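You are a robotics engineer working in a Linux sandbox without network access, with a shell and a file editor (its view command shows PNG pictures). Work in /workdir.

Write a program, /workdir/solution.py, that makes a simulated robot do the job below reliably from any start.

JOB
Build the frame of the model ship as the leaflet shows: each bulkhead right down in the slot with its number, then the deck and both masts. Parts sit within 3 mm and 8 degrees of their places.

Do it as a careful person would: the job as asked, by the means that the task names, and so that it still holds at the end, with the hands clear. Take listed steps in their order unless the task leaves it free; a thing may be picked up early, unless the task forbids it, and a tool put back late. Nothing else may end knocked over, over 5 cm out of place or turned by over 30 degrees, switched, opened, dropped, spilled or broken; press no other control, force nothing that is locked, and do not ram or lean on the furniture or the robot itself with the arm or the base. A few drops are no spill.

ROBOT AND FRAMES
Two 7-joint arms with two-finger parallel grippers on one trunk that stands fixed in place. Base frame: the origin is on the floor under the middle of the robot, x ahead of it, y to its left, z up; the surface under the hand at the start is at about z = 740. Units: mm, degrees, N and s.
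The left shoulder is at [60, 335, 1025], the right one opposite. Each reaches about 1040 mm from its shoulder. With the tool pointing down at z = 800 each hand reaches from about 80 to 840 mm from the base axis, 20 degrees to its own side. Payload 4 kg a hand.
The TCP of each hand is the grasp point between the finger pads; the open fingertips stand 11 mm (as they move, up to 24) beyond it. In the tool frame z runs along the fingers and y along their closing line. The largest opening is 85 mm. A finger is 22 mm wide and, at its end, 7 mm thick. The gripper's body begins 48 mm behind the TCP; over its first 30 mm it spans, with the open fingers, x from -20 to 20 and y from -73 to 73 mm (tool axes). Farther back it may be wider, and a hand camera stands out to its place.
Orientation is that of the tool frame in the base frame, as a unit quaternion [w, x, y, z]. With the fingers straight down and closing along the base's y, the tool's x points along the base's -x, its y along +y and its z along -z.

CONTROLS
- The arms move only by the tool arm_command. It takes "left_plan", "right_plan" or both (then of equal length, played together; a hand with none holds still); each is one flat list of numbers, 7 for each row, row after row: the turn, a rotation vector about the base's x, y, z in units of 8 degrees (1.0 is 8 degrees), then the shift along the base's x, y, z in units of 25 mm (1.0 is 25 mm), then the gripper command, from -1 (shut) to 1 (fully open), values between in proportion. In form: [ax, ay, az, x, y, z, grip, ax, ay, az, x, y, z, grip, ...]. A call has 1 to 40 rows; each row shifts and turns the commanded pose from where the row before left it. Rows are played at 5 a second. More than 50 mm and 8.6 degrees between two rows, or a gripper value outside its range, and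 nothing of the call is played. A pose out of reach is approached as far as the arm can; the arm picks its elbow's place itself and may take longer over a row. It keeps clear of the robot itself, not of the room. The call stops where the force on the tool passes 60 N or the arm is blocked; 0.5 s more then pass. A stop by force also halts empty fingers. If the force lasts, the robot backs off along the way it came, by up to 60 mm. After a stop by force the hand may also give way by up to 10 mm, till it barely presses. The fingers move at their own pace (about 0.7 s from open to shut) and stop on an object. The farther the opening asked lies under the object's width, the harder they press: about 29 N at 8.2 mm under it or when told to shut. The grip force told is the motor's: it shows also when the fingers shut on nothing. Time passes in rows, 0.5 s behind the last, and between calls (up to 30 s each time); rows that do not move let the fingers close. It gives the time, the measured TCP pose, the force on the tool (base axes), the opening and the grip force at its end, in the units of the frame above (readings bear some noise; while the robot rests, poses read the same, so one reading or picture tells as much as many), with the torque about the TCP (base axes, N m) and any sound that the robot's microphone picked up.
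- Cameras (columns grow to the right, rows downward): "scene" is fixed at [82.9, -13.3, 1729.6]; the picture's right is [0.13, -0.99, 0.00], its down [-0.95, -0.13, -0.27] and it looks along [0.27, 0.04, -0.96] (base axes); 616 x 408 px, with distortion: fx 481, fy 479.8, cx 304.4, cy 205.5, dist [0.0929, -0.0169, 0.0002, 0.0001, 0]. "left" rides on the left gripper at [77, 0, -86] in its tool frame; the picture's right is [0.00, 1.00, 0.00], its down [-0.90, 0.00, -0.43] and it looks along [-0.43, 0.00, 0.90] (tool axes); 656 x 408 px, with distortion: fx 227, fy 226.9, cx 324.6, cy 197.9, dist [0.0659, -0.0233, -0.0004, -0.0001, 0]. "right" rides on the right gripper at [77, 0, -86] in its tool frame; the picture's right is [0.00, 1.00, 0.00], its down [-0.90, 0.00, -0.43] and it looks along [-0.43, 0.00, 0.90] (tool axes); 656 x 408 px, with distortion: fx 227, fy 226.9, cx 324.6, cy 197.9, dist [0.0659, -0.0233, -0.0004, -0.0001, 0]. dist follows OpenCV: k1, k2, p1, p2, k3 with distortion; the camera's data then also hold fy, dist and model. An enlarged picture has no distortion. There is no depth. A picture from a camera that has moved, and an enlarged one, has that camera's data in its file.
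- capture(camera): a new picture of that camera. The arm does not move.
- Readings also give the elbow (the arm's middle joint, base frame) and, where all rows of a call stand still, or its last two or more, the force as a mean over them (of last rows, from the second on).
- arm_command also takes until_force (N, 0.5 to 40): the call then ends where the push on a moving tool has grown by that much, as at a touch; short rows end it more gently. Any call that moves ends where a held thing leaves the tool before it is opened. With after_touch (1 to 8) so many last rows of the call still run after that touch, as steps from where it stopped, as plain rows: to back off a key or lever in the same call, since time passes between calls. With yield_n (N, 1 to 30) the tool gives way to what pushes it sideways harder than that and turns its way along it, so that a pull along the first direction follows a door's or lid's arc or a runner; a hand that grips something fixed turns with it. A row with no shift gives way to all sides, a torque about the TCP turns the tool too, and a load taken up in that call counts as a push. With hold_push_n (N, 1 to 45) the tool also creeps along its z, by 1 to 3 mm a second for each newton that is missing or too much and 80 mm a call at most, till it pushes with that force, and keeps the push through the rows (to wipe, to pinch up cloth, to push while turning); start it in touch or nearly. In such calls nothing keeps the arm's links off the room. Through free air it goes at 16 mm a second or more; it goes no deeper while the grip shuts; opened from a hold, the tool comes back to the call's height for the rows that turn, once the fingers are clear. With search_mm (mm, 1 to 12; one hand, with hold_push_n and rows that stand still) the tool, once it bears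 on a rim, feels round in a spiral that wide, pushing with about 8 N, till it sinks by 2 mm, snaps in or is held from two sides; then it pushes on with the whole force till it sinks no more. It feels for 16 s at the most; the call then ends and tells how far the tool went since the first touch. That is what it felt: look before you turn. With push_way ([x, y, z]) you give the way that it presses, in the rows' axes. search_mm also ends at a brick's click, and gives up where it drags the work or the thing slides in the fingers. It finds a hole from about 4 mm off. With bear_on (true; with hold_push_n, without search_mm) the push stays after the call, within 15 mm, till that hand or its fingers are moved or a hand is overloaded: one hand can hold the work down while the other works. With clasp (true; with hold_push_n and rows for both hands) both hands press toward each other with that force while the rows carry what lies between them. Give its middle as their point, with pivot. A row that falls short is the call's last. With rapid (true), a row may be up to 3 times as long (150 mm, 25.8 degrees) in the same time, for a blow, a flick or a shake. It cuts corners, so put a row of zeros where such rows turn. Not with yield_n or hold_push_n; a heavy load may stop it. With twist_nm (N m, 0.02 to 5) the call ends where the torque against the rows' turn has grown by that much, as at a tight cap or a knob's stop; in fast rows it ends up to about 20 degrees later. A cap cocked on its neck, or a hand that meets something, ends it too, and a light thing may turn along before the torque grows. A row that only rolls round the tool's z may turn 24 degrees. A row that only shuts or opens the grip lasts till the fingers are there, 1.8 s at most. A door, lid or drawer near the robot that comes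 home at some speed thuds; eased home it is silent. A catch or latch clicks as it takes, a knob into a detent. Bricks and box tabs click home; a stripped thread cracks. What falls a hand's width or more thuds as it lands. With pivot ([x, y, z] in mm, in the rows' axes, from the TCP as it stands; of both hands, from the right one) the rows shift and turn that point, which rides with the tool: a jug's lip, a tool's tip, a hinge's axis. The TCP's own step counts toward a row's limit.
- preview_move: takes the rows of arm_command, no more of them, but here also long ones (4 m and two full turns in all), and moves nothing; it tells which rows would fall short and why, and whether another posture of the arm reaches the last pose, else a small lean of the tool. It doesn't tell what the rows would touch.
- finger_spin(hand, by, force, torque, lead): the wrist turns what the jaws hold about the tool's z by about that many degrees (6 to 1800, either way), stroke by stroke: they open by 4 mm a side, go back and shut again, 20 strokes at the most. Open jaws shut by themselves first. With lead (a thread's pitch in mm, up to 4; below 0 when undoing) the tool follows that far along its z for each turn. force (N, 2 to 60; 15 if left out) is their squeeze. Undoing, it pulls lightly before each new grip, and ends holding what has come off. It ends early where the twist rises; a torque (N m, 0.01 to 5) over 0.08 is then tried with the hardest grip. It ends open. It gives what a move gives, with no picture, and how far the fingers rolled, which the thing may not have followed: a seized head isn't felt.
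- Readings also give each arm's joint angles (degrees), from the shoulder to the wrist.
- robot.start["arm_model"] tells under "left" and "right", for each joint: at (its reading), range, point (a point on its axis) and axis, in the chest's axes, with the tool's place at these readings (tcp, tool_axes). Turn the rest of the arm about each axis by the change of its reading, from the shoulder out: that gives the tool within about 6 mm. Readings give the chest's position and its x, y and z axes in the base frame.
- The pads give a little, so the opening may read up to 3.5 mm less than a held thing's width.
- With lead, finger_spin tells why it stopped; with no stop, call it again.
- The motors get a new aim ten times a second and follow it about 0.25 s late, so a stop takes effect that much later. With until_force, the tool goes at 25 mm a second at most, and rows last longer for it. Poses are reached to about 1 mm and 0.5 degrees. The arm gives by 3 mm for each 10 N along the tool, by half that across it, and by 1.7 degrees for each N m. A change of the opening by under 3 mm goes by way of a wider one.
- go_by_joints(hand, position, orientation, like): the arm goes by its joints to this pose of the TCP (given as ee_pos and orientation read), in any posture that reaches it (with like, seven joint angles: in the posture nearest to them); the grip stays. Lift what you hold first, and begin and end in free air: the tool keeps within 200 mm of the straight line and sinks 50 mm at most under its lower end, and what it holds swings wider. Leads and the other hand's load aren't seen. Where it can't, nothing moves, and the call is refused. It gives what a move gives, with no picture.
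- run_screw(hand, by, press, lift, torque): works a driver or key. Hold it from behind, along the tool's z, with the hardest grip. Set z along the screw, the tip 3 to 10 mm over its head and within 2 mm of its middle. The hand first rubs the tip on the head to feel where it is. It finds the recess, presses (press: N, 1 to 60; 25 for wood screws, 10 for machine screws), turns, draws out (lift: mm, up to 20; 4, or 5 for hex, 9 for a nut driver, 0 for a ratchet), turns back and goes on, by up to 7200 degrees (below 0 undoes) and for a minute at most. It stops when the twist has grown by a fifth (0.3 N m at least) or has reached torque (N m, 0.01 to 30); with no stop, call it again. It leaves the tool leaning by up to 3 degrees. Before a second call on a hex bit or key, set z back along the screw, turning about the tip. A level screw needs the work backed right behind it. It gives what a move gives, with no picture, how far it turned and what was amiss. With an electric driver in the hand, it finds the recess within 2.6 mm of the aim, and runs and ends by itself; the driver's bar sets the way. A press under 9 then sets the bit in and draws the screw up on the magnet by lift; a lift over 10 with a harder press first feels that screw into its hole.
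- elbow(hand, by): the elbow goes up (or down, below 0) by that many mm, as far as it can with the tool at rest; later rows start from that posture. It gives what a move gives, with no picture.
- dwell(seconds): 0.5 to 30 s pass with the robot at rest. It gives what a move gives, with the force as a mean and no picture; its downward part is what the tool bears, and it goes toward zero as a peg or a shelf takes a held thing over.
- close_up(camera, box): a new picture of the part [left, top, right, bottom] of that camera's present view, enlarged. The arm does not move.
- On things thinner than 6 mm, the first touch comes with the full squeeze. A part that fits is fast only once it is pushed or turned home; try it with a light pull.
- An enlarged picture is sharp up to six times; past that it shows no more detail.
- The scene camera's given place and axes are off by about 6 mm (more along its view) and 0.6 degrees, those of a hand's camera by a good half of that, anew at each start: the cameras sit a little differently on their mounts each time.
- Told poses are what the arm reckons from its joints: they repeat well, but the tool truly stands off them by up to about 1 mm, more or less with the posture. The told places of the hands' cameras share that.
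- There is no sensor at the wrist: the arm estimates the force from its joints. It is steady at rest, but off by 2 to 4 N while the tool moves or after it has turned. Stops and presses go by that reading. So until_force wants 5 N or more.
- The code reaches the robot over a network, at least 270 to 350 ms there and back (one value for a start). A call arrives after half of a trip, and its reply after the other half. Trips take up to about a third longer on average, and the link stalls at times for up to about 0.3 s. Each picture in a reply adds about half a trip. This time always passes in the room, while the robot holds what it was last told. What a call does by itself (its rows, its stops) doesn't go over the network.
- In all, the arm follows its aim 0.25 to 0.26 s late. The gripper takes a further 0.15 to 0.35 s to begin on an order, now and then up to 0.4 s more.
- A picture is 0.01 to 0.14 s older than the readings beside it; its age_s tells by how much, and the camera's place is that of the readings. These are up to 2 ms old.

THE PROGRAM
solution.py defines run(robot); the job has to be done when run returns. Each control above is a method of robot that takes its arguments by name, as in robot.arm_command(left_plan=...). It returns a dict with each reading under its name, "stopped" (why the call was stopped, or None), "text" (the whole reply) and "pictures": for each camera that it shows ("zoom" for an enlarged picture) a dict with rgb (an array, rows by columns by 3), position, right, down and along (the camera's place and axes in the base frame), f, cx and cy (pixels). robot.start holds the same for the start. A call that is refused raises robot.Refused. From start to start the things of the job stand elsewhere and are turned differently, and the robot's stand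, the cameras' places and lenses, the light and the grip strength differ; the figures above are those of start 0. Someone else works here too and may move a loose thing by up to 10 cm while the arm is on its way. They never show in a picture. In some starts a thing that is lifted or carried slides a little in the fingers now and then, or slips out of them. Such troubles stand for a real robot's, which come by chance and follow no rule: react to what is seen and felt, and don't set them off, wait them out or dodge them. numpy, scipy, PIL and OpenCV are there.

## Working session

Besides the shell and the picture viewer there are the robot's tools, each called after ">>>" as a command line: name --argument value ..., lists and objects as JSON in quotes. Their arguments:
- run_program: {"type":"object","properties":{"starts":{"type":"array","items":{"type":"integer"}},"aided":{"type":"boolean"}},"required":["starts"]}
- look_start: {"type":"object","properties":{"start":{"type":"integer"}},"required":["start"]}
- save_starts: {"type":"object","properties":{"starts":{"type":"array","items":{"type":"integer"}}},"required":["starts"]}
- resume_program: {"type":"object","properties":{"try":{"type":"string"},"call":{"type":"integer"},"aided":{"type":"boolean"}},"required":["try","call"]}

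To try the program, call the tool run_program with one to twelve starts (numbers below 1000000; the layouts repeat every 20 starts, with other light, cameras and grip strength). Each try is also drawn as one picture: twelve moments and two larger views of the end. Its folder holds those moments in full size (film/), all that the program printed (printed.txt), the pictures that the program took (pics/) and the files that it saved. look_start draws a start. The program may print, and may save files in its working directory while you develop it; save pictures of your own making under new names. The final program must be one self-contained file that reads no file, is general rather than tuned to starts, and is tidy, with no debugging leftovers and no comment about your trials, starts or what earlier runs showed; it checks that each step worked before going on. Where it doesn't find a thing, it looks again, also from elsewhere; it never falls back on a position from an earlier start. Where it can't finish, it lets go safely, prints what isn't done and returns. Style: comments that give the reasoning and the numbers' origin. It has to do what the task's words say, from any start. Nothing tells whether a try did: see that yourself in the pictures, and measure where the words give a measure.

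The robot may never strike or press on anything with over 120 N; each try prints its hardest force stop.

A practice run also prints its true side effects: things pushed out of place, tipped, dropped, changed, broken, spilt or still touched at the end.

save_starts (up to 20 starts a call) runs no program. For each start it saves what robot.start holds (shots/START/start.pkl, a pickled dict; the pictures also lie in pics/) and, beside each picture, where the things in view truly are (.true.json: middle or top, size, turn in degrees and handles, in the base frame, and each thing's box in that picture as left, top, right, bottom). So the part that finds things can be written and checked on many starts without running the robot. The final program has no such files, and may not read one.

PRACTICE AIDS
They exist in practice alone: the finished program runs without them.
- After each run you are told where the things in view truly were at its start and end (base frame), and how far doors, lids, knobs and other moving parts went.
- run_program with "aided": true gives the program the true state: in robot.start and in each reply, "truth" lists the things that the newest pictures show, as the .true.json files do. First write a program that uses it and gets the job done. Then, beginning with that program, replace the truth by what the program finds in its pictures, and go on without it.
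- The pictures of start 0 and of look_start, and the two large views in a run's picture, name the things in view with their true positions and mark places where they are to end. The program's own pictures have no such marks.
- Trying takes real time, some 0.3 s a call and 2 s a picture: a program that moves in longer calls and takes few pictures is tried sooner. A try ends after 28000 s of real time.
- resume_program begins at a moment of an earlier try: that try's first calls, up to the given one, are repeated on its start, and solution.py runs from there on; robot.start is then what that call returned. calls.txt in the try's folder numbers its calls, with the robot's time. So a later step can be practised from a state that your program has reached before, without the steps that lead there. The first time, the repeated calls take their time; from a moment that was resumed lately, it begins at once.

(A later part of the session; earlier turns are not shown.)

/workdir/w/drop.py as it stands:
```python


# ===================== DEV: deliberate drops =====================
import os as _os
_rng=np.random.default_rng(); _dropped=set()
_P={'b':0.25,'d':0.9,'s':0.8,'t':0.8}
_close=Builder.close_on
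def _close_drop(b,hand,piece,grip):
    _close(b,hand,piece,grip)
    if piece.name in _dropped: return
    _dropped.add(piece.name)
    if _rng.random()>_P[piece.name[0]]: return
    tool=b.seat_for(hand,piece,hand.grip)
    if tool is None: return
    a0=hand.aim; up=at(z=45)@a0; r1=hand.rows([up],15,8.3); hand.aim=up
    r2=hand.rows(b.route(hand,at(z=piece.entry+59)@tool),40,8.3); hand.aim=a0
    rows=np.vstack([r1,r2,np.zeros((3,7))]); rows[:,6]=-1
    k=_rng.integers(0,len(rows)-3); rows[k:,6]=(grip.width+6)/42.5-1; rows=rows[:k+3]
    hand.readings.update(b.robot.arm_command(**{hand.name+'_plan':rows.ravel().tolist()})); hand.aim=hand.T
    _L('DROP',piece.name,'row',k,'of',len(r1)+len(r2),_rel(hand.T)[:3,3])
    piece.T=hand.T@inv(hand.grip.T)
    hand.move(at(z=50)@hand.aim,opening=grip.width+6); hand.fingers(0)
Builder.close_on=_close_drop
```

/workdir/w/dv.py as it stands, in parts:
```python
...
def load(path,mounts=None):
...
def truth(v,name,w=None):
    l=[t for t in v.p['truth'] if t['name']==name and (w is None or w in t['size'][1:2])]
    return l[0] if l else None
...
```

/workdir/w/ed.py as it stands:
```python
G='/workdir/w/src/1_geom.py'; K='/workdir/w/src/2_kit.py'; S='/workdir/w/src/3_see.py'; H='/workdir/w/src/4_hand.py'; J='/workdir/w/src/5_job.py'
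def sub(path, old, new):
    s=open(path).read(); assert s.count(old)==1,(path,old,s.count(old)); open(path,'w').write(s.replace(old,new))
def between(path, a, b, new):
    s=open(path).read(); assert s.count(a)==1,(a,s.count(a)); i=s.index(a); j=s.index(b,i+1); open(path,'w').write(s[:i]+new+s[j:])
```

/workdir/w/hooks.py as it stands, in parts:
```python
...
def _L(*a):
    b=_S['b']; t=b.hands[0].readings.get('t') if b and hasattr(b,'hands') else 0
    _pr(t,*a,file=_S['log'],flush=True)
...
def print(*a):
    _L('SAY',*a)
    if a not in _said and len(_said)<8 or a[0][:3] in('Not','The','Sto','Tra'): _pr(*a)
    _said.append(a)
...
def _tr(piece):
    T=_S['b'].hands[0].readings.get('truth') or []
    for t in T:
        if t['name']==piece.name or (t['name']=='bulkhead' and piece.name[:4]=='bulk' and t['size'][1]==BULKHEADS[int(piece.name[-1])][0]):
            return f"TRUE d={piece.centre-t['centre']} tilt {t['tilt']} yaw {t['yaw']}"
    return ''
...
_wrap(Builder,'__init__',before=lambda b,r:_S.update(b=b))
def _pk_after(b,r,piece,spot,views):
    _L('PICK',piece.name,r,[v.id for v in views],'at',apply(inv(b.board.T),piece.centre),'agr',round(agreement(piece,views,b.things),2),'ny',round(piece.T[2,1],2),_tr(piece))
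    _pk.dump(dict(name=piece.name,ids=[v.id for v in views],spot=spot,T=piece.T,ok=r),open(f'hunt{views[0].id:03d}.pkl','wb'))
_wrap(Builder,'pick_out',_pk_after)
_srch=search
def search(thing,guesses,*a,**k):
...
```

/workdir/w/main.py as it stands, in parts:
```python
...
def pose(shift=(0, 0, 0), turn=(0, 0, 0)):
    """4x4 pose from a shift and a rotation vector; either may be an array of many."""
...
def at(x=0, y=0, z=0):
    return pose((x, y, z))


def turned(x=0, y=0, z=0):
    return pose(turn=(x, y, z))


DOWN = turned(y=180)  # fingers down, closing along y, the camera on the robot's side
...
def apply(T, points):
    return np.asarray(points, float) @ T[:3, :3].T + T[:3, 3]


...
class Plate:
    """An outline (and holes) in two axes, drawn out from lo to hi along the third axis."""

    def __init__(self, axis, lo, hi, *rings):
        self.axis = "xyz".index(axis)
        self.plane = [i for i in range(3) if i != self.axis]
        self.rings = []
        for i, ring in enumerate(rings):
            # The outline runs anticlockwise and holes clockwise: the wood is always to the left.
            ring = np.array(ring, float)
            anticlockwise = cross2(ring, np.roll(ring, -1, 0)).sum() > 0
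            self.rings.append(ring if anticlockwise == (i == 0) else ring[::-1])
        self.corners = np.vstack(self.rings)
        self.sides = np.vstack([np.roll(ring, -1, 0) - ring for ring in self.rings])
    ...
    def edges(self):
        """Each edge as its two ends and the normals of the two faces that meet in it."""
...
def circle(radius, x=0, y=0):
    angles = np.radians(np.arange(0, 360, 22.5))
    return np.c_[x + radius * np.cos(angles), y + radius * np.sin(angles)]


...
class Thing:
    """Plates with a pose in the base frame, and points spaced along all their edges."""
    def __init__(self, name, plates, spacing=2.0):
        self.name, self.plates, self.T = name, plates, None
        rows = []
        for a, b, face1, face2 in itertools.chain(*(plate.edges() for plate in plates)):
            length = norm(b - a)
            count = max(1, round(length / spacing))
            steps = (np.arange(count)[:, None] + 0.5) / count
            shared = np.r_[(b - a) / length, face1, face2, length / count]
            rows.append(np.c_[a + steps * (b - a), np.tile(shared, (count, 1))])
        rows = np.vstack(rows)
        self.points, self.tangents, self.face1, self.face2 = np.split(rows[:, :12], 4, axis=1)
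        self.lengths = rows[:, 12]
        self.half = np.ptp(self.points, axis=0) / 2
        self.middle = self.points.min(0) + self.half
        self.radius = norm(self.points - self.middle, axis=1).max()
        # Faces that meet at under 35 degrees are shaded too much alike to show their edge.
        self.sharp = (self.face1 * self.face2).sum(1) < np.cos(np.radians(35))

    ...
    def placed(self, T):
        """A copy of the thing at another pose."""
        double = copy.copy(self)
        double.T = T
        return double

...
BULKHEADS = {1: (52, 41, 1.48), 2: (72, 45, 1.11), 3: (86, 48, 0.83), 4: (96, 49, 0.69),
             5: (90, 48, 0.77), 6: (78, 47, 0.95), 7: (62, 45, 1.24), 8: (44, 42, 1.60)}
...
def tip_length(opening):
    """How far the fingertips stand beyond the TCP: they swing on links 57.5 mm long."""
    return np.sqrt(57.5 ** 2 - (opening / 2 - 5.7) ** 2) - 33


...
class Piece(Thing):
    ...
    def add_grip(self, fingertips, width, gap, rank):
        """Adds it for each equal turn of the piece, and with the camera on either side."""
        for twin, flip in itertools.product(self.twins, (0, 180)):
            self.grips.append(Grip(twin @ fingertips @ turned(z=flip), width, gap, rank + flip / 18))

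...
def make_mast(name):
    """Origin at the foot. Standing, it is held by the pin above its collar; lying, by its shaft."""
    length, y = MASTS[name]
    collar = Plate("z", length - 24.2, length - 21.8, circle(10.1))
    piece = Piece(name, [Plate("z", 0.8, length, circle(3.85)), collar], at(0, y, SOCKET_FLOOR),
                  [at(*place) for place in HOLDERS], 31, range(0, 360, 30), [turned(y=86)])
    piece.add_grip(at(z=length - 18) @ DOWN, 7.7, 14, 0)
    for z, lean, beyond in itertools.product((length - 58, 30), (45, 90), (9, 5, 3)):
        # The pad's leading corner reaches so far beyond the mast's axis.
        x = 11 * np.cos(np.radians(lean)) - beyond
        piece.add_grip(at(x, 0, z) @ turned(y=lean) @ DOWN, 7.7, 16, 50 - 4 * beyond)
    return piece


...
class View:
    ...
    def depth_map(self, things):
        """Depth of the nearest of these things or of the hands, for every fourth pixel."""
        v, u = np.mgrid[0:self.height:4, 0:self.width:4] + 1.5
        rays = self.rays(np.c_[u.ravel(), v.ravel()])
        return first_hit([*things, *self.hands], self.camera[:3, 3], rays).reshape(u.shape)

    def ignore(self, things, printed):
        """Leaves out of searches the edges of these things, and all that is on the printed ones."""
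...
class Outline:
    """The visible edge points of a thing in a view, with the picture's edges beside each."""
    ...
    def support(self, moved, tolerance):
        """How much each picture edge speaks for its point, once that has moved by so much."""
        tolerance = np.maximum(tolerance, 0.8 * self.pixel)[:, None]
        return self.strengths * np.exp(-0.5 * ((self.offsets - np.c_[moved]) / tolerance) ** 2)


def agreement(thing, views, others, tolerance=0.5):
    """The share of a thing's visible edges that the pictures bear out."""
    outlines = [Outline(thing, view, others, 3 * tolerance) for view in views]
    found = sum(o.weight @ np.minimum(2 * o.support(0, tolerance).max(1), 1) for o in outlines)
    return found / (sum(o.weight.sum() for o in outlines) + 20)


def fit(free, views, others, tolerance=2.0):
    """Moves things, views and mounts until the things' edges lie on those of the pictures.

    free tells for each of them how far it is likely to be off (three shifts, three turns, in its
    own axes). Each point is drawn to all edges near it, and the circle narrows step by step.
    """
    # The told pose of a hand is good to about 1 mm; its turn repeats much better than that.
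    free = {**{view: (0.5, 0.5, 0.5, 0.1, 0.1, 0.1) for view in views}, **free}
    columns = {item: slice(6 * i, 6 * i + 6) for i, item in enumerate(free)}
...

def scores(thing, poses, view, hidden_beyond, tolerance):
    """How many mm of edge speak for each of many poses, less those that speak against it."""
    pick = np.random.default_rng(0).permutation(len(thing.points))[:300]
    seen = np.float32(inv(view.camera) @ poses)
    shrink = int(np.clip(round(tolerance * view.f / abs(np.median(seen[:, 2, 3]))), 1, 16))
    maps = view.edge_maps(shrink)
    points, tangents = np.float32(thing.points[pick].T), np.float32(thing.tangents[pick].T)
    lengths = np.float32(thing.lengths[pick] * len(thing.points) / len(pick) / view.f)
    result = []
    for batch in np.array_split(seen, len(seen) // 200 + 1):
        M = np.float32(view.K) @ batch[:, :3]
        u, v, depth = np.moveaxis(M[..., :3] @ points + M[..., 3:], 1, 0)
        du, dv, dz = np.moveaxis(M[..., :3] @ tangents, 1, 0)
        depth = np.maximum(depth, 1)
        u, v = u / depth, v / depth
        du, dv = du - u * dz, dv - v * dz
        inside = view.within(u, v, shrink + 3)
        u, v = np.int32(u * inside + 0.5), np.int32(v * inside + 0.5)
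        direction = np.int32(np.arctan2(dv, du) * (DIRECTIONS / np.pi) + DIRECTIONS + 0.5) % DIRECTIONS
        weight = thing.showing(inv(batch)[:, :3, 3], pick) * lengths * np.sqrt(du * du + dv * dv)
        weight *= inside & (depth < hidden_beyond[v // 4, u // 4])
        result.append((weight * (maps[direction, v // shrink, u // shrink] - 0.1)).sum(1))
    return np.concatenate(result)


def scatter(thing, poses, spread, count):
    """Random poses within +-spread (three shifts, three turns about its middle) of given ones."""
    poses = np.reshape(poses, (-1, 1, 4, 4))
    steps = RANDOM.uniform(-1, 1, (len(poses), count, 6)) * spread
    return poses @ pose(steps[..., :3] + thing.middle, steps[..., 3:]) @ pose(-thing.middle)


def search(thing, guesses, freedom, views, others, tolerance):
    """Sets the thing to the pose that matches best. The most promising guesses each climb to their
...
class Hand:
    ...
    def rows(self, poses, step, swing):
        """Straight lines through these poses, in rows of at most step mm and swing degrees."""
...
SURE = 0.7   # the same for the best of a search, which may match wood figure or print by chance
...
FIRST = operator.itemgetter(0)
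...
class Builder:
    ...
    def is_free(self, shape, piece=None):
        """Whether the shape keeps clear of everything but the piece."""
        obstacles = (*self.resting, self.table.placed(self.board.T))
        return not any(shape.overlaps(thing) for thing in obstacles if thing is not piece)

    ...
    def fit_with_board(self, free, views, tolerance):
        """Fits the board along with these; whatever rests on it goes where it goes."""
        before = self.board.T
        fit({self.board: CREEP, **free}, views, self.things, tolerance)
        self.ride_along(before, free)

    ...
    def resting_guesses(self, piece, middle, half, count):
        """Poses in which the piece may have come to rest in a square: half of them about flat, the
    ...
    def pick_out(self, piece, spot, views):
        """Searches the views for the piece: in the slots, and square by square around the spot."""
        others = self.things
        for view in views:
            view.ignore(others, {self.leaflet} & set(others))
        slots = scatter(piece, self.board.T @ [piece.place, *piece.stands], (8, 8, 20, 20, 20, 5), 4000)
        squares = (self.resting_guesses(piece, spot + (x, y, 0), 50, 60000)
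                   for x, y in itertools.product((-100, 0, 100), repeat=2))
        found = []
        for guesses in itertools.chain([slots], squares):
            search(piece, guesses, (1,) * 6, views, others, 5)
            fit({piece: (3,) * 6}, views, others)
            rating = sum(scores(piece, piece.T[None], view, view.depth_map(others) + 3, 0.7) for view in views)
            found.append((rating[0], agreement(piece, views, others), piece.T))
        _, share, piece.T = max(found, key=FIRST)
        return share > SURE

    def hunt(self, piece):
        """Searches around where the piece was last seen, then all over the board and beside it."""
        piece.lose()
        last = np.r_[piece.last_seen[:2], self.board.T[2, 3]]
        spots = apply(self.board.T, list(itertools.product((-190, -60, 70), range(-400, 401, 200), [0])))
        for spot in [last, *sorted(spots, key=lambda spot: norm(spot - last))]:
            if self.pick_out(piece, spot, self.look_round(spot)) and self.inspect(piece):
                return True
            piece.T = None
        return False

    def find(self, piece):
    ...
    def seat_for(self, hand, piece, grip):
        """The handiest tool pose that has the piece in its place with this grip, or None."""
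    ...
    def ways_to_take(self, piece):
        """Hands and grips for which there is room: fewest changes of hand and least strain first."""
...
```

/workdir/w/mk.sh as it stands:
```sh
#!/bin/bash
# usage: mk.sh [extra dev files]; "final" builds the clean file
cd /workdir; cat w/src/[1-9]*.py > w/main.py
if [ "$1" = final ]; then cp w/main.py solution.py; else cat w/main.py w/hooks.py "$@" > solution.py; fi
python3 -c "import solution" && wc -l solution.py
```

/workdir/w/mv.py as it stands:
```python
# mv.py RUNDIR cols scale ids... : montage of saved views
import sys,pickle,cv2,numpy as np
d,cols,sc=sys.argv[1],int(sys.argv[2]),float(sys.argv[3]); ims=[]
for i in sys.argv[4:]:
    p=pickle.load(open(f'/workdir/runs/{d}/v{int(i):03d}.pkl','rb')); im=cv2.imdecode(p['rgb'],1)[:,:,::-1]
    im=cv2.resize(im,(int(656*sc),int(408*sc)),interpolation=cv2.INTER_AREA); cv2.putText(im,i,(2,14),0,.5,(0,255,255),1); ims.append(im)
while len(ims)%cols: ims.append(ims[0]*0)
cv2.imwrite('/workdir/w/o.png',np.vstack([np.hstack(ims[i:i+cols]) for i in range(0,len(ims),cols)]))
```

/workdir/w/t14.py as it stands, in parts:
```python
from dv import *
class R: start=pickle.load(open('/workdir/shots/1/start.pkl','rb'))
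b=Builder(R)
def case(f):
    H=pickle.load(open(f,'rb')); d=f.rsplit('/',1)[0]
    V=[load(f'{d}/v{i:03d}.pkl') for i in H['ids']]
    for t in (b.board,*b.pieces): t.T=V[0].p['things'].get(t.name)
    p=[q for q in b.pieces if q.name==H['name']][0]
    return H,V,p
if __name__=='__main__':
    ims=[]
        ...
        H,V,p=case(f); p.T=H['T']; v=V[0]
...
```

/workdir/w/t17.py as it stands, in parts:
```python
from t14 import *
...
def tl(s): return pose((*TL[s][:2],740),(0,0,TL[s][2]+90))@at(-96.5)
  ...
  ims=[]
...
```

```bash
cd /workdir/w; export OMP_NUM_THREADS=1; python3 - <<'E'
from ed import *
sub(G,'''    """An outline (and holes) in two axes, drawn out from lo to hi along the third axis."""

    def __init__(self, axis, lo, hi, *rings):
        self.axis = "xyz".index(axis)
''','''    """An outline (and holes) in two axes, drawn out from lo to hi along the third axis. In a
    picture its edges count stress times."""

    def __init__(self, axis, lo, hi, *rings, stress=1):
        self.axis, self.stress = "xyz".index(axis), stress
''')
between(G,'''        for a, b, face1, face2 in itertools.chain''','''        rows = np.vstack(rows)''','''        for plate in plates:
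            for a, b, face1, face2 in plate.edges():
                length = plate.stress * norm(b - a)
                count = max(1, round(length / spacing))
                steps = (np.arange(count)[:, None] + 0.5) / count
                shared = np.r_[(b - a) / norm(b - a), face1, face2, length / count]
                rows.append(np.c_[a + steps * (b - a), np.tile(shared, (count, 1))])
''')
sub(K,'''    collar = Plate("z", length - 24.2, length - 21.8, circle(10.1))
''','''    # Any two straight lines look like the shaft, so it is the collar that has to be borne out.
    collar = Plate("z", length - 24.2, length - 21.8, circle(10.1), stress=4)
''')
between(J,'''        others = self.things
        for view in views:
            view.ignore''','''    def hunt(self''','''        others = self.things
        self.fit_with_board({}, views, 2)
        for view in views:
            view.ignore(others, {self.leaflet} & set(others))
        depths = [view.depth_map(others) + 3 for view in views]

        def best_of(guesses, tolerance):
            search(piece, guesses, (1,) * 6, views, others, tolerance)
            self.fit_with_board({piece: (3,) * 6}, views, 2)
            rating = sum(scores(piece, piece.T[None], view, depth, 0.7, 0.2) for view, depth in zip(views, depths))
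            share = agreement(piece, views, others)
            self.found.append((rating[0], share, piece.T))
            return rating[0] * (share > SURE), piece.T

        self.found = []
        slots = scatter(piece, self.board.T @ [piece.place, *piece.stands], (8, 8, 20, 20, 20, 5), 4000)
        found = [best_of(slots, 3)]
        for x, y in itertools.product((-100, 0, 100), repeat=2):
            found.append(best_of(self.resting_guesses(piece, spot + (x, y, 0), 50, 60000), 5))
        if piece is self.deck:  # it has the same outline either way up
            found.append(best_of([max(found, key=FIRST)[1] @ pose((0, 0, 3), (0, 180, 0))], 1))
        rating, T = max(found, key=FIRST)
        piece.T = T if rating > 0 else None
        return rating > 0

''')
sub(S,'''def scores(thing, poses, view, hidden_beyond, tolerance):''','''def scores(thing, poses, view, hidden_beyond, tolerance, chance=0.1):''')
sub(S,'''u // shrink] - 0.1))''','''u // shrink] - chance))''')
E
cat > t22.py <<'E'
from t17 import *
cv2.setNumThreads(1)
def case3(f):
    H,V,p=case(f)
    b.leaflet.T=V[0].p['things'].get('leaflet') if 'leaflet' in V[0].p['things'] else tl(int(f.split('start')[1].split('/')[0]))
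    p.T=None
    if 'truth' in H: c=H['truth']['centre']
    else:
        c=None
        for v in V:
            if v.p['truth'] is None: c=apply(H['T'],p.middle); break
            t=truth(v,p.name) if p not in b.bulkheads else truth(v,'bulkhead',BULKHEADS[int(p.name[-1])][0])
            if t: c=t['centre']
    return H,V,p,None if c is None else np.array(c)
if __name__=='__main__':
  part,pat,kind=int(sys.argv[1]),sys.argv[2],sys.argv[3]
  F=[];cnt={}
  for f in sorted(glob.glob(f'/workdir/runs/{pat}/hunt*.pkl')):
    n=pickle.load(open(f,'rb'))['name']; k=(f.rsplit('/',1)[0],n); cnt[k]=cnt.get(k,0)+1
    if kind in n and cnt[k]<=int(sys.argv[4]): F.append(f)
  for f in F[part::2]:
    H,V,p,c=case3(f); t=time.time()
    if c is None: c=np.zeros(3)
    ok=b.pick_out(p,H['spot'],V)
    R=[(round(r),round(float(a),2),round(norm(apply(T,p.middle)-c))) for r,a,T in sorted(b.found,key=lambda x:-x[0])]
    print(f[-18:-4],p.name,'in' if abs(c-H['spot'])[:2].max()<150 else 'out',(c-H['spot'])[:2].round(),'none' if not ok else 'OK ' if norm(p.centre-c)<3 else 'BAD','true',[r for r in R if r[2]<4][:1],sum(r[2]<4 for r in R),'false',[r for r in R if r[2]>=4][:2],'maxagr',max([r for r in R if r[2]>=4]+[(0,0)],key=lambda r:r[1]),round(time.time()-t),flush=True)
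E
(timeout 560 python3 t22.py 0 '014_start*' mast 3 > o0.txt 2>&1 &  timeout 560 python3 t22.py 1 '014_start*' mast 3 > o1.txt 2>&1; wait); sort o0.txt o1.txt
```

```text
start0/hunt139 short mast in [ 0. -0.] OK  true [(321, 0.82, 1)] 2 false [(60, 0.27, 166), (27, 0.34, 190)] maxagr (6, 0.38, 190) 37
start0/hunt143 short mast in [ 13. -14.] OK  true [(315, 0.83, 1)] 2 false [(111, 0.36, 112), (30, 0.32, 170)] maxagr (-10, 0.49, 134) 37
start0/hunt147 short mast in [-117.  -14.] OK  true [(55, 0.78, 1)] 1 false [(63, 0.63, 145), (53, 0.37, 235)] maxagr (63, 0.63, 145) 35
start0/hunt207 tall mast in [-24.  25.] OK  true [(578, 0.85, 1)] 2 false [(190, 0.34, 148), (185, 0.35, 152)] maxagr (14, 0.55, 140) 34
start1/hunt135 short mast in [-34. -32.] OK  true [(343, 0.85, 1)] 1 false [(145, 0.49, 90), (38, 0.36, 52)] maxagr (-47, 0.57, 198) 37
start1/hunt139 short mast in [  27. -108.] OK  true [(186, 0.82, 1)] 1 false [(110, 0.38, 97), (56, 0.37, 82)] maxagr (33, 0.54, 236) 39
start1/hunt143 short mast in [-103. -108.] none true [] 0 false [(242, 0.43, 180), (232, 0.48, 142)] maxagr (0, 0.59, 268) 36
start1/hunt203 tall mast in [-0.  1.] OK  true [(472, 0.84, 1)] 2 false [(72, 0.34, 169), (0, 0.3, 123)] maxagr (-17, 0.63, 123) 36
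start2/hunt127 short mast in [-0. -0.] OK  true [(313, 0.81, 1)] 2 false [(36, 0.32, 199), (18, 0.26, 163)] maxagr (-91, 0.4, 194) 36
start2/hunt143 tall mast in [-0. -1.] OK  true [(497, 0.84, 0)] 2 false [(45, 0.35, 132), (40, 0.43, 146)] maxagr (-168, 0.48, 125) 38
start2/hunt147 tall mast in [12. 14.] OK  true [(424, 0.82, 0)] 2 false [(100, 0.41, 144), (41, 0.4, 175)] maxagr (11, 0.47, 136) 35
start2/hunt151 tall mast in [-118.   13.] OK  true [(146, 0.86, 1)] 1 false [(116, 0.48, 202), (87, 0.68, 5)] maxagr (34, 0.73, 149) 37
start3/hunt129 short mast in [-0.  1.] OK  true [(389, 0.79, 2)] 2 false [(75, 0.37, 161), (67, 0.36, 189)] maxagr (-76, 0.46, 164) 37
start3/hunt145 tall mast in [-28.  15.] OK  true [(324, 0.77, 1)] 1 false [(120, 0.51, 99), (96, 0.5, 110)] maxagr (34, 0.53, 89) 39
start8/hunt133 short mast in [ 83. 137.] none true [] 0 false [(250, 0.47, 150), (78, 0.46, 163)] maxagr (-21, 0.59, 250) 40
start8/hunt137 short mast in [144.  61.] none true [] 0 false [(66, 0.45, 136), (61, 0.43, 129)] maxagr (37, 0.57, 249) 39
```

```bash
cd /workdir/w; export OMP_NUM_THREADS=1; (timeout 570 python3 t22.py 0 '014_start*' k 5 > o0.txt 2>&1 &  timeout 570 python3 t22.py 1 '014_start*' k 5 > o1.txt 2>&1; wait); sort o0.txt o1.txt
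```

```text
start0/hunt057 bulkhead 5 in [  1. -51.] OK  true [(250, 0.8, 1)] 2 false [(57, 0.6, 201), (12, 0.41, 243)] maxagr (57, 0.6, 201) 38
start0/hunt073 bulkhead 6 in [-31.  11.] OK  true [(466, 0.87, 1)] 1 false [(118, 0.55, 62), (55, 0.52, 93)] maxagr (118, 0.55, 62) 39
start0/hunt101 bulkhead 8 in [-77.   5.] OK  true [(245, 0.77, 1)] 1 false [(80, 0.51, 128), (34, 0.45, 50)] maxagr (32, 0.63, 127) 43
start0/hunt127 deck in [ 1. -2.] OK  true [(487, 0.84, 1)] 1 false [(241, 0.87, 16), (241, 0.87, 16)] maxagr (241, 0.87, 16) 44
start1/hunt037 bulkhead 3 in [ 1. -0.] OK  true [(407, 0.86, 1)] 2 false [(58, 0.66, 162), (28, 0.52, 120)] maxagr (58, 0.66, 162) 39
start1/hunt083 bulkhead 7 out [ 37. 157.] OK  true [(259, 0.79, 1)] 2 false [(47, 0.46, 145), (22, 0.44, 152)] maxagr (47, 0.46, 145) 41
start1/hunt089 bulkhead 7 in [ 0. -0.] OK  true [(354, 0.82, 1)] 1 false [(14, 0.73, 199), (-9, 0.2, 181)] maxagr (14, 0.73, 199) 40
start2/hunt037 bulkhead 3 in [ 0. -4.] OK  true [(392, 0.86, 1)] 2 false [(93, 0.55, 158), (75, 0.51, 157)] maxagr (93, 0.55, 158) 40
start2/hunt107 deck in [-65.   2.] OK  true [(1709, 0.87, 1)] 1 false [(1283, 0.92, 15), (155, 0.54, 48)] maxagr (1283, 0.92, 15) 44
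start3/hunt017 bulkhead 1 in [-73. -48.] OK  true [(329, 0.81, 1)] 2 false [(41, 0.43, 42), (40, 0.46, 42)] maxagr (-22, 0.66, 190) 41
start3/hunt095 bulkhead 8 in [ -0. -33.] OK  true [(217, 0.8, 1)] 1 false [(91, 0.51, 201), (64, 0.59, 10)] maxagr (-84, 0.67, 235) 43
start7/hunt095 bulkhead 8 in [ 21. -35.] OK  true [(304, 0.78, 1)] 1 false [(104, 0.63, 176), (50, 0.64, 194)] maxagr (50, 0.64, 194) 43
start7/hunt117 deck in [-39. -11.] none true [] 0 false [(-28, 0.51, 4), (-41, 0.45, 88)] maxagr (-28, 0.51, 4) 41
start7/hunt121 deck in [-15. -16.] OK  true [(1207, 0.8, 1)] 1 false [(854, 0.81, 15), (10, 0.48, 126)] maxagr (854, 0.81, 15) 41
start7/hunt125 deck in [-145.  -16.] none true [] 0 false [(74, 0.65, 238), (24, 0.67, 249)] maxagr (24, 0.67, 249) 41
start7/hunt129 deck in [115. -16.] none true [] 0 false [(157, 0.55, 20), (118, 0.44, 194)] maxagr (157, 0.55, 20) 39
start7/hunt141 deck in [-20.  -5.] OK  true [(1436, 0.89, 0)] 1 false [(1217, 0.96, 15), (88, 0.61, 115)] maxagr (1217, 0.96, 15) 43
start8/hunt087 bulkhead 8 in [-30.  26.] OK  true [(335, 0.77, 1)] 2 false [(60, 0.56, 115), (27, 0.49, 109)] maxagr (-72, 0.6, 205) 40
start8/hunt113 deck in [-69.  -1.] OK  true [(1519, 0.93, 1)] 1 false [(1259, 0.97, 15), (1256, 0.97, 15)] maxagr (1259, 0.97, 15) 40
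```

```bash
cd /workdir/w; export OMP_NUM_THREADS=1; (timeout 575 python3 t22.py 0 '010_start*' k 1 > o0.txt 2>&1 &  timeout 575 python3 t22.py 1 '010_start*' k 1 > o1.txt 2>&1; wait); sort o0.txt o1.txt | cut -c1-150
```

```text
start1/hunt027 bulkhead 2 in [ 57. -47.] OK  true [(304, 0.77, 2)] 4 false [(33, 0.63, 220), (-20, 0.53, 277)] maxagr (33, 0.63, 220) 38
start1/hunt059 bulkhead 5 in [ 28. -59.] OK  true [(176, 0.82, 1)] 1 false [(15, 0.43, 185), (-5, 0.15, 273)] maxagr (-6, 0.47, 262) 38
start1/hunt077 bulkhead 6 in [-16.  51.] OK  true [(409, 0.84, 1)] 2 false [(115, 0.45, 103), (109, 0.54, 114)] maxagr (-14, 0.55, 153) 38
start1/hunt093 bulkhead 7 in [96. 18.] OK  true [(134, 0.83, 1)] 1 false [(66, 0.51, 150), (56, 0.49, 171)] maxagr (38, 0.52, 160) 39
start1/hunt105 bulkhead 8 in [1. 4.] OK  true [(340, 0.85, 1)] 1 false [(144, 0.61, 147), (-14, 0.49, 162)] maxagr (144, 0.61, 147) 44
start3/hunt017 bulkhead 1 in [-0.  0.] OK  true [(174, 0.8, 1)] 2 false [(17, 0.64, 139), (-10, 0.48, 147)] maxagr (17, 0.64, 139) 43
start3/hunt059 bulkhead 4 in [-7. 12.] OK  true [(253, 0.87, 1)] 1 false [(111, 0.55, 140), (31, 0.41, 52)] maxagr (111, 0.55, 140) 43
start3/hunt077 bulkhead 5 in [-67. -84.] OK  true [(556, 0.9, 0)] 2 false [(128, 0.53, 191), (-70, 0.24, 117)] maxagr (128, 0.53, 191) 43
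start3/hunt095 bulkhead 6 in [-50.  77.] OK  true [(492, 0.85, 1)] 2 false [(22, 0.56, 230), (-18, 0.49, 140)] maxagr (22, 0.56, 230) 46
start3/hunt117 bulkhead 8 in [-0.  6.] OK  true [(185, 0.81, 1)] 2 false [(41, 0.76, 151), (40, 0.53, 163)] maxagr (41, 0.76, 151) 43
start5/hunt017 bulkhead 1 in [-2. 39.] OK  true [(393, 0.79, 1)] 2 false [(97, 0.56, 191), (13, 0.54, 135)] maxagr (97, 0.56, 191) 42
start5/hunt063 bulkhead 6 in [-2. 48.] OK  true [(450, 0.84, 0)] 2 false [(139, 0.53, 133), (89, 0.45, 124)] maxagr (21, 0.6, 77) 43
start5/hunt075 bulkhead 7 in [-137.   -7.] none true [] 0 false [(109, 0.53, 90), (-6, 0.42, 95)] maxagr (109, 0.53, 90) 40
start5/hunt093 bulkhead 8 in [ 2. -0.] OK  true [(160, 0.79, 2)] 2 false [(49, 0.64, 155), (26, 0.5, 163)] maxagr (49, 0.64, 155) 39
start7/hunt017 bulkhead 1 in [-10.  12.] OK  true [(198, 0.85, 1)] 2 false [(51, 0.6, 165), (-21, 0.46, 150)] maxagr (51, 0.6, 165) 39
start7/hunt043 bulkhead 5 in [-1. -0.] OK  true [(383, 0.86, 0)] 2 false [(23, 0.51, 139), (-36, 0.23, 162)] maxagr (23, 0.51, 139) 39
start7/hunt079 bulkhead 8 in [-114.   17.] OK  true [(207, 0.84, 1)] 1 false [(79, 0.48, 73), (42, 0.45, 123)] maxagr (11, 0.65, 112) 40
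start8/hunt027 bulkhead 2 in [  8. -49.] OK  true [(240, 0.81, 1)] 2 false [(-24, 0.54, 131), (-32, 0.4, 134)] maxagr (-24, 0.54, 131) 40
start8/hunt043 bulkhead 3 in [-10.   5.] OK  true [(210, 0.8, 1)] 1 false [(40, 0.55, 8), (23, 0.41, 129)] maxagr (40, 0.55, 8) 44
start8/hunt227 bulkhead 6 in [-11.  33.] OK  true [(420, 0.8, 1)] 2 false [(103, 0.52, 116), (27, 0.58, 139)] maxagr (26, 0.73, 167) 44
start8/hunt249 bulkhead 8 in [-66.  -1.] OK  true [(317, 0.85, 1)] 1 false [(78, 0.57, 10), (27, 0.68, 141)] maxagr (27, 0.68, 141) 49
tart12/hunt017 bulkhead 1 in [-13. -15.] OK  true [(221, 0.74, 1)] 1 false [(86, 0.55, 114), (24, 0.52, 98)] maxagr (86, 0.55, 114) 45
tart12/hunt029 bulkhead 2 in [-0. -1.] OK  true [(258, 0.85, 1)] 2 false [(10, 0.46, 128), (-12, 0.58, 136)] maxagr (-12, 0.58, 136) 45
tart12/hunt065 bulkhead 5 in [-1. -0.] OK  true [(453, 0.87, 1)] 2 false [(52, 0.68, 137), (-78, 0.36, 176)] maxagr (52, 0.68, 137) 45
tart12/hunt091 bulkhead 7 in [-68.   1.] OK  true [(359, 0.83, 1)] 1 false [(75, 0.56, 65), (-50, 0.51, 148)] maxagr (75, 0.56, 65) 44
```

```bash
cd /workdir/w; export OMP_NUM_THREADS=1; python3 - <<'E'
from ed import *
sub(J,'''            found.append(best_of(self.resting_guesses(piece, spot + (x, y, 0), 50, 60000), 5))''','''            guesses = self.resting_guesses(piece, spot + (x, y, 0), 50, 60000)
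            found.append(best_of(guesses, max(5, piece.radius / 13)))''')
E
(timeout 570 python3 t22.py 0 '014_start*' deck 5 > o0.txt 2>&1 &  timeout 570 python3 t22.py 1 '014_start*' deck 5 > o1.txt 2>&1; wait); sort o0.txt o1.txt
```

```text
start0/hunt127 deck in [ 1. -2.] OK  true [(491, 0.84, 1)] 2 false [(242, 0.87, 16), (-300, 0.42, 108)] maxagr (242, 0.87, 16) 51
start2/hunt107 deck in [-65.   2.] OK  true [(1706, 0.87, 1)] 2 false [(1287, 0.92, 15), (351, 0.63, 39)] maxagr (1287, 0.92, 15) 52
start7/hunt117 deck in [-39. -11.] OK  true [(1273, 0.81, 1)] 1 false [(974, 0.81, 15), (970, 0.81, 15)] maxagr (974, 0.81, 15) 48
start7/hunt121 deck in [-15. -16.] OK  true [(1200, 0.8, 1)] 1 false [(855, 0.81, 15), (-69, 0.42, 137)] maxagr (855, 0.81, 15) 47
start7/hunt125 deck in [-145.  -16.] none true [] 0 false [(-78, 0.45, 229), (-150, 0.37, 227)] maxagr (-235, 0.46, 180) 47
start7/hunt129 deck in [115. -16.] BAD true [(702, 0.84, 1)] 1 false [(804, 0.92, 15), (104, 0.45, 209)] maxagr (804, 0.92, 15) 45
start7/hunt141 deck in [-20.  -5.] OK  true [(1435, 0.89, 0)] 1 false [(1217, 0.96, 15), (62, 0.48, 49)] maxagr (1217, 0.96, 15) 45
start8/hunt113 deck in [-69.  -1.] OK  true [(1521, 0.93, 1)] 3 false [(1256, 0.97, 15), (344, 0.63, 38)] maxagr (1256, 0.97, 15) 44
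```

```bash
cd /workdir/w; export OMP_NUM_THREADS=1; cat > t23.py <<'E'
from t22 import *
def ev(thing,views,others,tol=0.5):
    O=[Outline(thing,v,others,3*tol) for v in views]
    return sum(o.weight@np.minimum(2*o.support(0,tol).max(1),1) for o in O),sum(o.weight.sum() for o in O)
for f,flip in (('0/hunt127',0),('2/hunt107',0),('7/hunt117',0),('7/hunt129',1),('7/hunt141',1),('8/hunt113',0)):
    H,V,p,c=case3(f'/workdir/runs/014_start{f}.pkl'); others=b.things
    T=H['T']@(pose((0,0,3),(0,180,0)) if flip else np.eye(4)); r=[]
    for X in (T,T@pose((0,0,3),(0,180,0))):
        p.T=X; b.fit_with_board({p:(3,)*6},V,2); r.append(ev(p,V,others))
    cab=Thing('c',p.plates[1:]); cab.T=T
    print(f,np.round(r).tolist(),'cabin share',(r[0][0]-r[1][0])/(r[0][1]-r[1][1]),agreement(cab,V,others), 'fake cabin',[round(agreement(cab.placed(T@at(0,y,0)),V,others),2) for y in(-70,-55,80)])
E
python3 t23.py
```

```text
0/hunt127 [[3477.0, 4101.0], [2565.0, 2928.0]] cabin share 0.7780143515950314 0.7432971671011532 fake cabin [np.float64(0.26), np.float64(0.31), np.float64(0.34)]
2/hunt107 [[3865.0, 4430.0], [2991.0, 3226.0]] cabin share 0.7259584103186119 0.7128542761581391 fake cabin [np.float64(0.32), np.float64(0.33), np.float64(0.34)]
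7/hunt117 [[1941.0, 3745.0], [1636.0, 3168.0]] cabin share 0.5291109357475071 0.45193105453675037 fake cabin [np.float64(0.32), np.float64(0.36), np.float64(0.34)]
7/hunt129 [[2397.0, 2823.0], [1944.0, 2096.0]] cabin share 0.6226318054945881 0.5425717687607221 fake cabin [np.float64(0.28), np.float64(0.34), np.float64(0.27)]
7/hunt141 [[3778.0, 4211.0], [2917.0, 3025.0]] cabin share 0.72586769581877 0.7047149373513074 fake cabin [np.float64(0.28), np.float64(0.33), np.float64(0.29)]
8/hunt113 [[3729.0, 3971.0], [2796.0, 2851.0]] cabin share 0.8328910559635485 0.8077597584160223 fake cabin [np.float64(0.32), np.float64(0.33), np.float64(0.32)]
```

```bash
cd /workdir/w; export OMP_NUM_THREADS=1; python3 - <<'E'
from ed import *
between(S,'''def agreement(thing''','''def fit(''','''def borne_out(thing, views, others, tolerance=0.5):
    """How many mm of a thing's edges the pictures bear out, and how many they should show."""
    outlines = [Outline(thing, view, others, 3 * tolerance) for view in views]
    found = sum(o.weight @ np.minimum(2 * o.support(0, tolerance).max(1), 1) for o in outlines)
    return found, sum(o.weight.sum() for o in outlines)


def agreement(thing, views, others, tolerance=0.5):
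    """The share of a thing's edges that is borne out; it is low if hardly any are in view."""
    found, expected = borne_out(thing, views, others, tolerance)
    return found / (expected + 20)


''')
between(J,'''        if piece is self.deck:  # it has the same''','''    def hunt(self''','''        rating, T = max(found, key=FIRST)
        if piece is self.deck:
            # Its outline is the same either way up. Some 70 % of a real cabin's edges are borne
            # out, and 30 % by bare planks.
            T = max(T, T @ pose((0, 0, 3), (0, 180, 0)),
                    key=lambda T: np.dot(borne_out(piece.placed(T), views, others), (1, -0.45)))
        piece.T = T if rating > 0 else None
        return rating > 0

''')
sub(K,'''        piece.add_grip(at(x, 0, z) @ turned(y=lean) @ DOWN, 7.7, 16, 50 - 4 * beyond)
''','''        piece.add_grip(at(x, 0, z) @ turned(y=lean) @ DOWN, 7.7, 16, 50 - 4 * beyond)
    piece.add_grip(at(4.6, 0, length - 23) @ turned(y=90) @ turned(z=90) @ DOWN, 2.4, 12, 90)
''')
sub(K,'''    """Origin at the foot. Standing, it is held by the pin above its collar; lying, by its shaft."""''','''    """Origin at the foot. Standing, it is held by the pin above its collar; lying, by its shaft or,
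    lengthwise in a narrow gap, by the collar's rim."""''')
s=open('hooks.py').read()
s=s.replace('''def _pk_after(b,r,piece,spot,views):
''','''def _pk_after(b,r,piece,spot,views):
    if not r:
        _L('PICK',piece.name,r,[v.id for v in views],apply(inv(b.board.T),spot),_tr(piece.placed(b.board.T@pose(-piece.middle))))
        return _pk.dump(dict(name=piece.name,ids=[v.id for v in views],spot=spot,T=None,ok=r),open(f'hunt{views[0].id:03d}.pkl','wb'))
''')
open('hooks.py','w').write(s)
s=open('drop.py').read()
s=s.replace('''_dropped=set()''','''_dropped={}''').replace('''    if piece.name in _dropped: return
    _dropped.add(piece.name)
''','''    if hand.other.piece or _dropped.get(piece.name,0)>=_N[piece.name[0]]: return
    _dropped[piece.name]=_dropped.get(piece.name,0)+1
''').replace("_P={'b':0.25,'d':0.9,'s':0.8,'t':0.8}","_P={'b':0.0,'d':1,'s':1,'t':1}; _N={'b':1,'d':2,'s':2,'t':2}")
s=s.replace("k=_rng.integers(0,len(rows)-3)","k=_rng.integers(0 if piece.name[0]=='b' else 4,len(rows)-3)").replace("rows=rows[:k+3]","rows=rows[:k+3]\n    if len(rows)>40: return")
open('drop.py','w').write(s)
E
cat > t24.py <<'E'
from t22 import *
# mast behind the ship (014_start8)
H,V,p,c=case3('/workdir/runs/014_start8/hunt137.pkl')
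for h in b.hands: h.divide=b.board.T[1,3]
print(c,apply(inv(b.board.T),c),(inv(b.board.T)@b.leaflet.T)[:3,3])
for sgn in (1,-1):
  for yaw in (161,-19,71,-109):
    T=pose(c)@turned(z=yaw)@turned(y=90+4*sgn)@pose(-p.middle); p.T=T; print(sgn,yaw,agreement(p,V,b.things,1.5))
E
python3 t24.py; python3 mv.py 014_start8 2 1 137 138 139 140
```

```text
[625.  61. 752.] [84.48 60.68  1.71] [ 130.88 -124.45   -7.05]
1 161 0.0
1 -19 0.1384213316000268
1 71 0.07440446722877636
1 -109 0.23453200240433772
-1 161 0.0
-1 -19 0.1852498894982256
-1 71 0.23453200240433777
-1 -109 0.07440446722877628
```

```bash
cd /workdir/w; export OMP_NUM_THREADS=1; cat > t24.py <<'E'
from t22 import *
H,V,p,c=case3('/workdir/runs/014_start8/hunt137.pkl')
for h in b.hands: h.divide=b.board.T[1,3]
def lay(c,yaw,tilt): return pose(c)@turned(z=yaw)@turned(y=tilt)@pose(-p.middle)
def show(T):
    p.T=T; t=time.time(); w=next(b.ways_to_take(p),None)
    if not w: return 'NONE %.1fs'%(time.time()-t)
    h,g=w; tool=T@g.T
    return f'{h.name} w{g.width} tips {apply(g.T,(0,0,tip_length(g.width))).round()} z {tool[:3,2]} direct {b.seat_for(h,p,g) is not None} {time.time()-t:.1f}s'
print(show(lay(c,-109,94)))
rng=np.random.default_rng(1); n=0
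while n<40:
    x,y,yaw=rng.uniform(-200,100),rng.uniform(-320,320),rng.uniform(0,360)
    T=b.board.T@lay((x,y,7.8 if x<72 else 3),yaw,86)
    if not b.is_free(p.placed(at(z=1)@T),p): continue
    n+=1; print(round(x),round(y),round(yaw),show(T),flush=True)
E
timeout 550 python3 t24.py
```

```text
NONE 0.1s
-192 162 194 right w7.7 tips [-3.  0. 50.] z [ 0.63  0.16 -0.76] direct True 0.1s
-101 185 109 left w7.7 tips [ 5. -0. 50.] z [-0.03  0.07 -1.  ] direct False 0.3s
-139 -152 270 right w7.7 tips [-3.  0. 50.] z [-0.01  0.66 -0.75] direct True 0.0s
-116 -9 353 right w7.7 tips [ 5. -0. 50.] z [ 0.07 -0.01 -1.  ] direct False 0.3s
-188 18 165 left w7.7 tips [-3.  0. 50.] z [ 0.63 -0.16 -0.76] direct True 0.0s
-156 205 246 right w2.4 tips [-4.  2. 85.] z [-0.48  0.15 -0.86] direct False 1.0s
-193 111 331 right w7.7 tips [-3.  0. 50.] z [-0.58  0.32 -0.75] direct True 0.0s
-126 172 76 left w7.7 tips [ 5. -0. 50.] z [ 0.01  0.07 -1.  ] direct False 0.3s
-198 -152 152 right w7.7 tips [-3.  0. 50.] z [ 0.58 -0.31 -0.76] direct True 0.0s
-97 28 71 left w2.4 tips [-5.  0. 85.] z [ 0.02  0.07 -1.  ] direct False 4.8s
99 -164 92 right w7.7 tips [ 9. -0. 50.] z [-0.01  0.07 -1.  ] direct False 0.2s
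-90 -33 132 right w7.7 tips [-3.  0. 50.] z [ 0.44 -0.48 -0.76] direct True 0.1s
-106 -120 208 left w7.7 tips [-3.  0. 50.] z [ 0.58  0.31 -0.76] direct True 0.1s
92 176 285 left w2.4 tips [-5.  0. 85.] z [ 0.02 -0.07 -1.  ] direct False 1.4s
89 -63 106 NONE 0.1s
-107 -67 339 right w2.4 tips [-5.  0. 85.] z [ 0.06 -0.02 -1.  ] direct False 5.3s
-140 312 273 left w7.7 tips [ 5. -0. 50.] z [ 0.   -0.07 -1.  ] direct False 0.2s
-92 91 137 left w2.4 tips [-5.  0. 85.] z [-0.05  0.05 -1.  ] direct False 4.0s
-162 -178 202 right w7.7 tips [ 5. -0. 50.] z [-0.07 -0.03 -1.  ] direct False 0.2s
-84 187 218 left w7.7 tips [-3.  0. 50.] z [ 0.51  0.4  -0.76] direct True 0.0s
-114 181 90 left w7.7 tips [ 5. -0. 50.] z [-0.    0.07 -1.  ] direct False 0.3s
-177 296 194 left w7.7 tips [ 5. -0. 50.] z [-0.07 -0.02 -1.  ] direct False 0.3s
-29 -219 343 right w7.7 tips [ 5. -0. 30.] z [ 0.06 -0.02 -1.  ] direct False 0.2s
-154 7 52 left w7.7 tips [-3.  0. 50.] z [-0.41 -0.52 -0.75] direct True 0.1s
-84 -307 29 right w7.7 tips [ 5. -0. 30.] z [ 0.06  0.04 -1.  ] direct False 0.2s
-135 -55 167 right w7.7 tips [-3.  0. 50.] z [ 0.64 -0.15 -0.76] direct True 0.0s
-166 -22 33 left w7.7 tips [-3.  0. 30.] z [-0.55 -0.36 -0.75] direct False 0.4s
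-193 -278 347 right w7.7 tips [-3.  0. 50.] z [-0.64  0.14 -0.75] direct True 0.0s
-117 32 201 left w7.7 tips [-3.  0. 50.] z [ 0.61  0.23 -0.76] direct True 0.1s
-183 -73 202 left w7.7 tips [-3.  0. 50.] z [ 0.61  0.25 -0.76] direct True 0.0s
-180 -287 76 right w7.7 tips [-3.  0. 50.] z [-0.16 -0.64 -0.75] direct True 0.0s
-159 310 1 left w7.7 tips [-5.  0. 30.] z [-0.66 -0.01 -0.75] direct False 0.3s
-186 -276 29 left w7.7 tips [-5.  0. 50.] z [-0.58 -0.32 -0.75] direct True 0.2s
-120 -139 297 right w7.7 tips [-3.  0. 50.] z [-0.3   0.59 -0.75] direct True 0.0s
49 -206 226 right w2.4 tips [-5.  0. 85.] z [-0.05 -0.05 -1.  ] direct False 1.4s
-141 -164 178 left w7.7 tips [-3.  0. 50.] z [ 0.65 -0.02 -0.76] direct True 0.1s
-136 178 100 left w7.7 tips [ 5. -0. 30.] z [-0.01  0.07 -1.  ] direct False 0.2s
-148 -9 135 right w7.7 tips [-3.  0. 50.] z [ 0.47 -0.46 -0.76] direct True 0.1s
-152 -37 158 right w7.7 tips [-3.  0. 50.] z [ 0.61 -0.24 -0.76] direct True 0.1s
-141 -15 139 right w7.7 tips [-3.  0. 50.] z [ 0.49 -0.43 -0.76] direct True 0.1s
```

```bash
cd /workdir; w/mk.sh w/drop.py
```

```text
1568 solution.py
```

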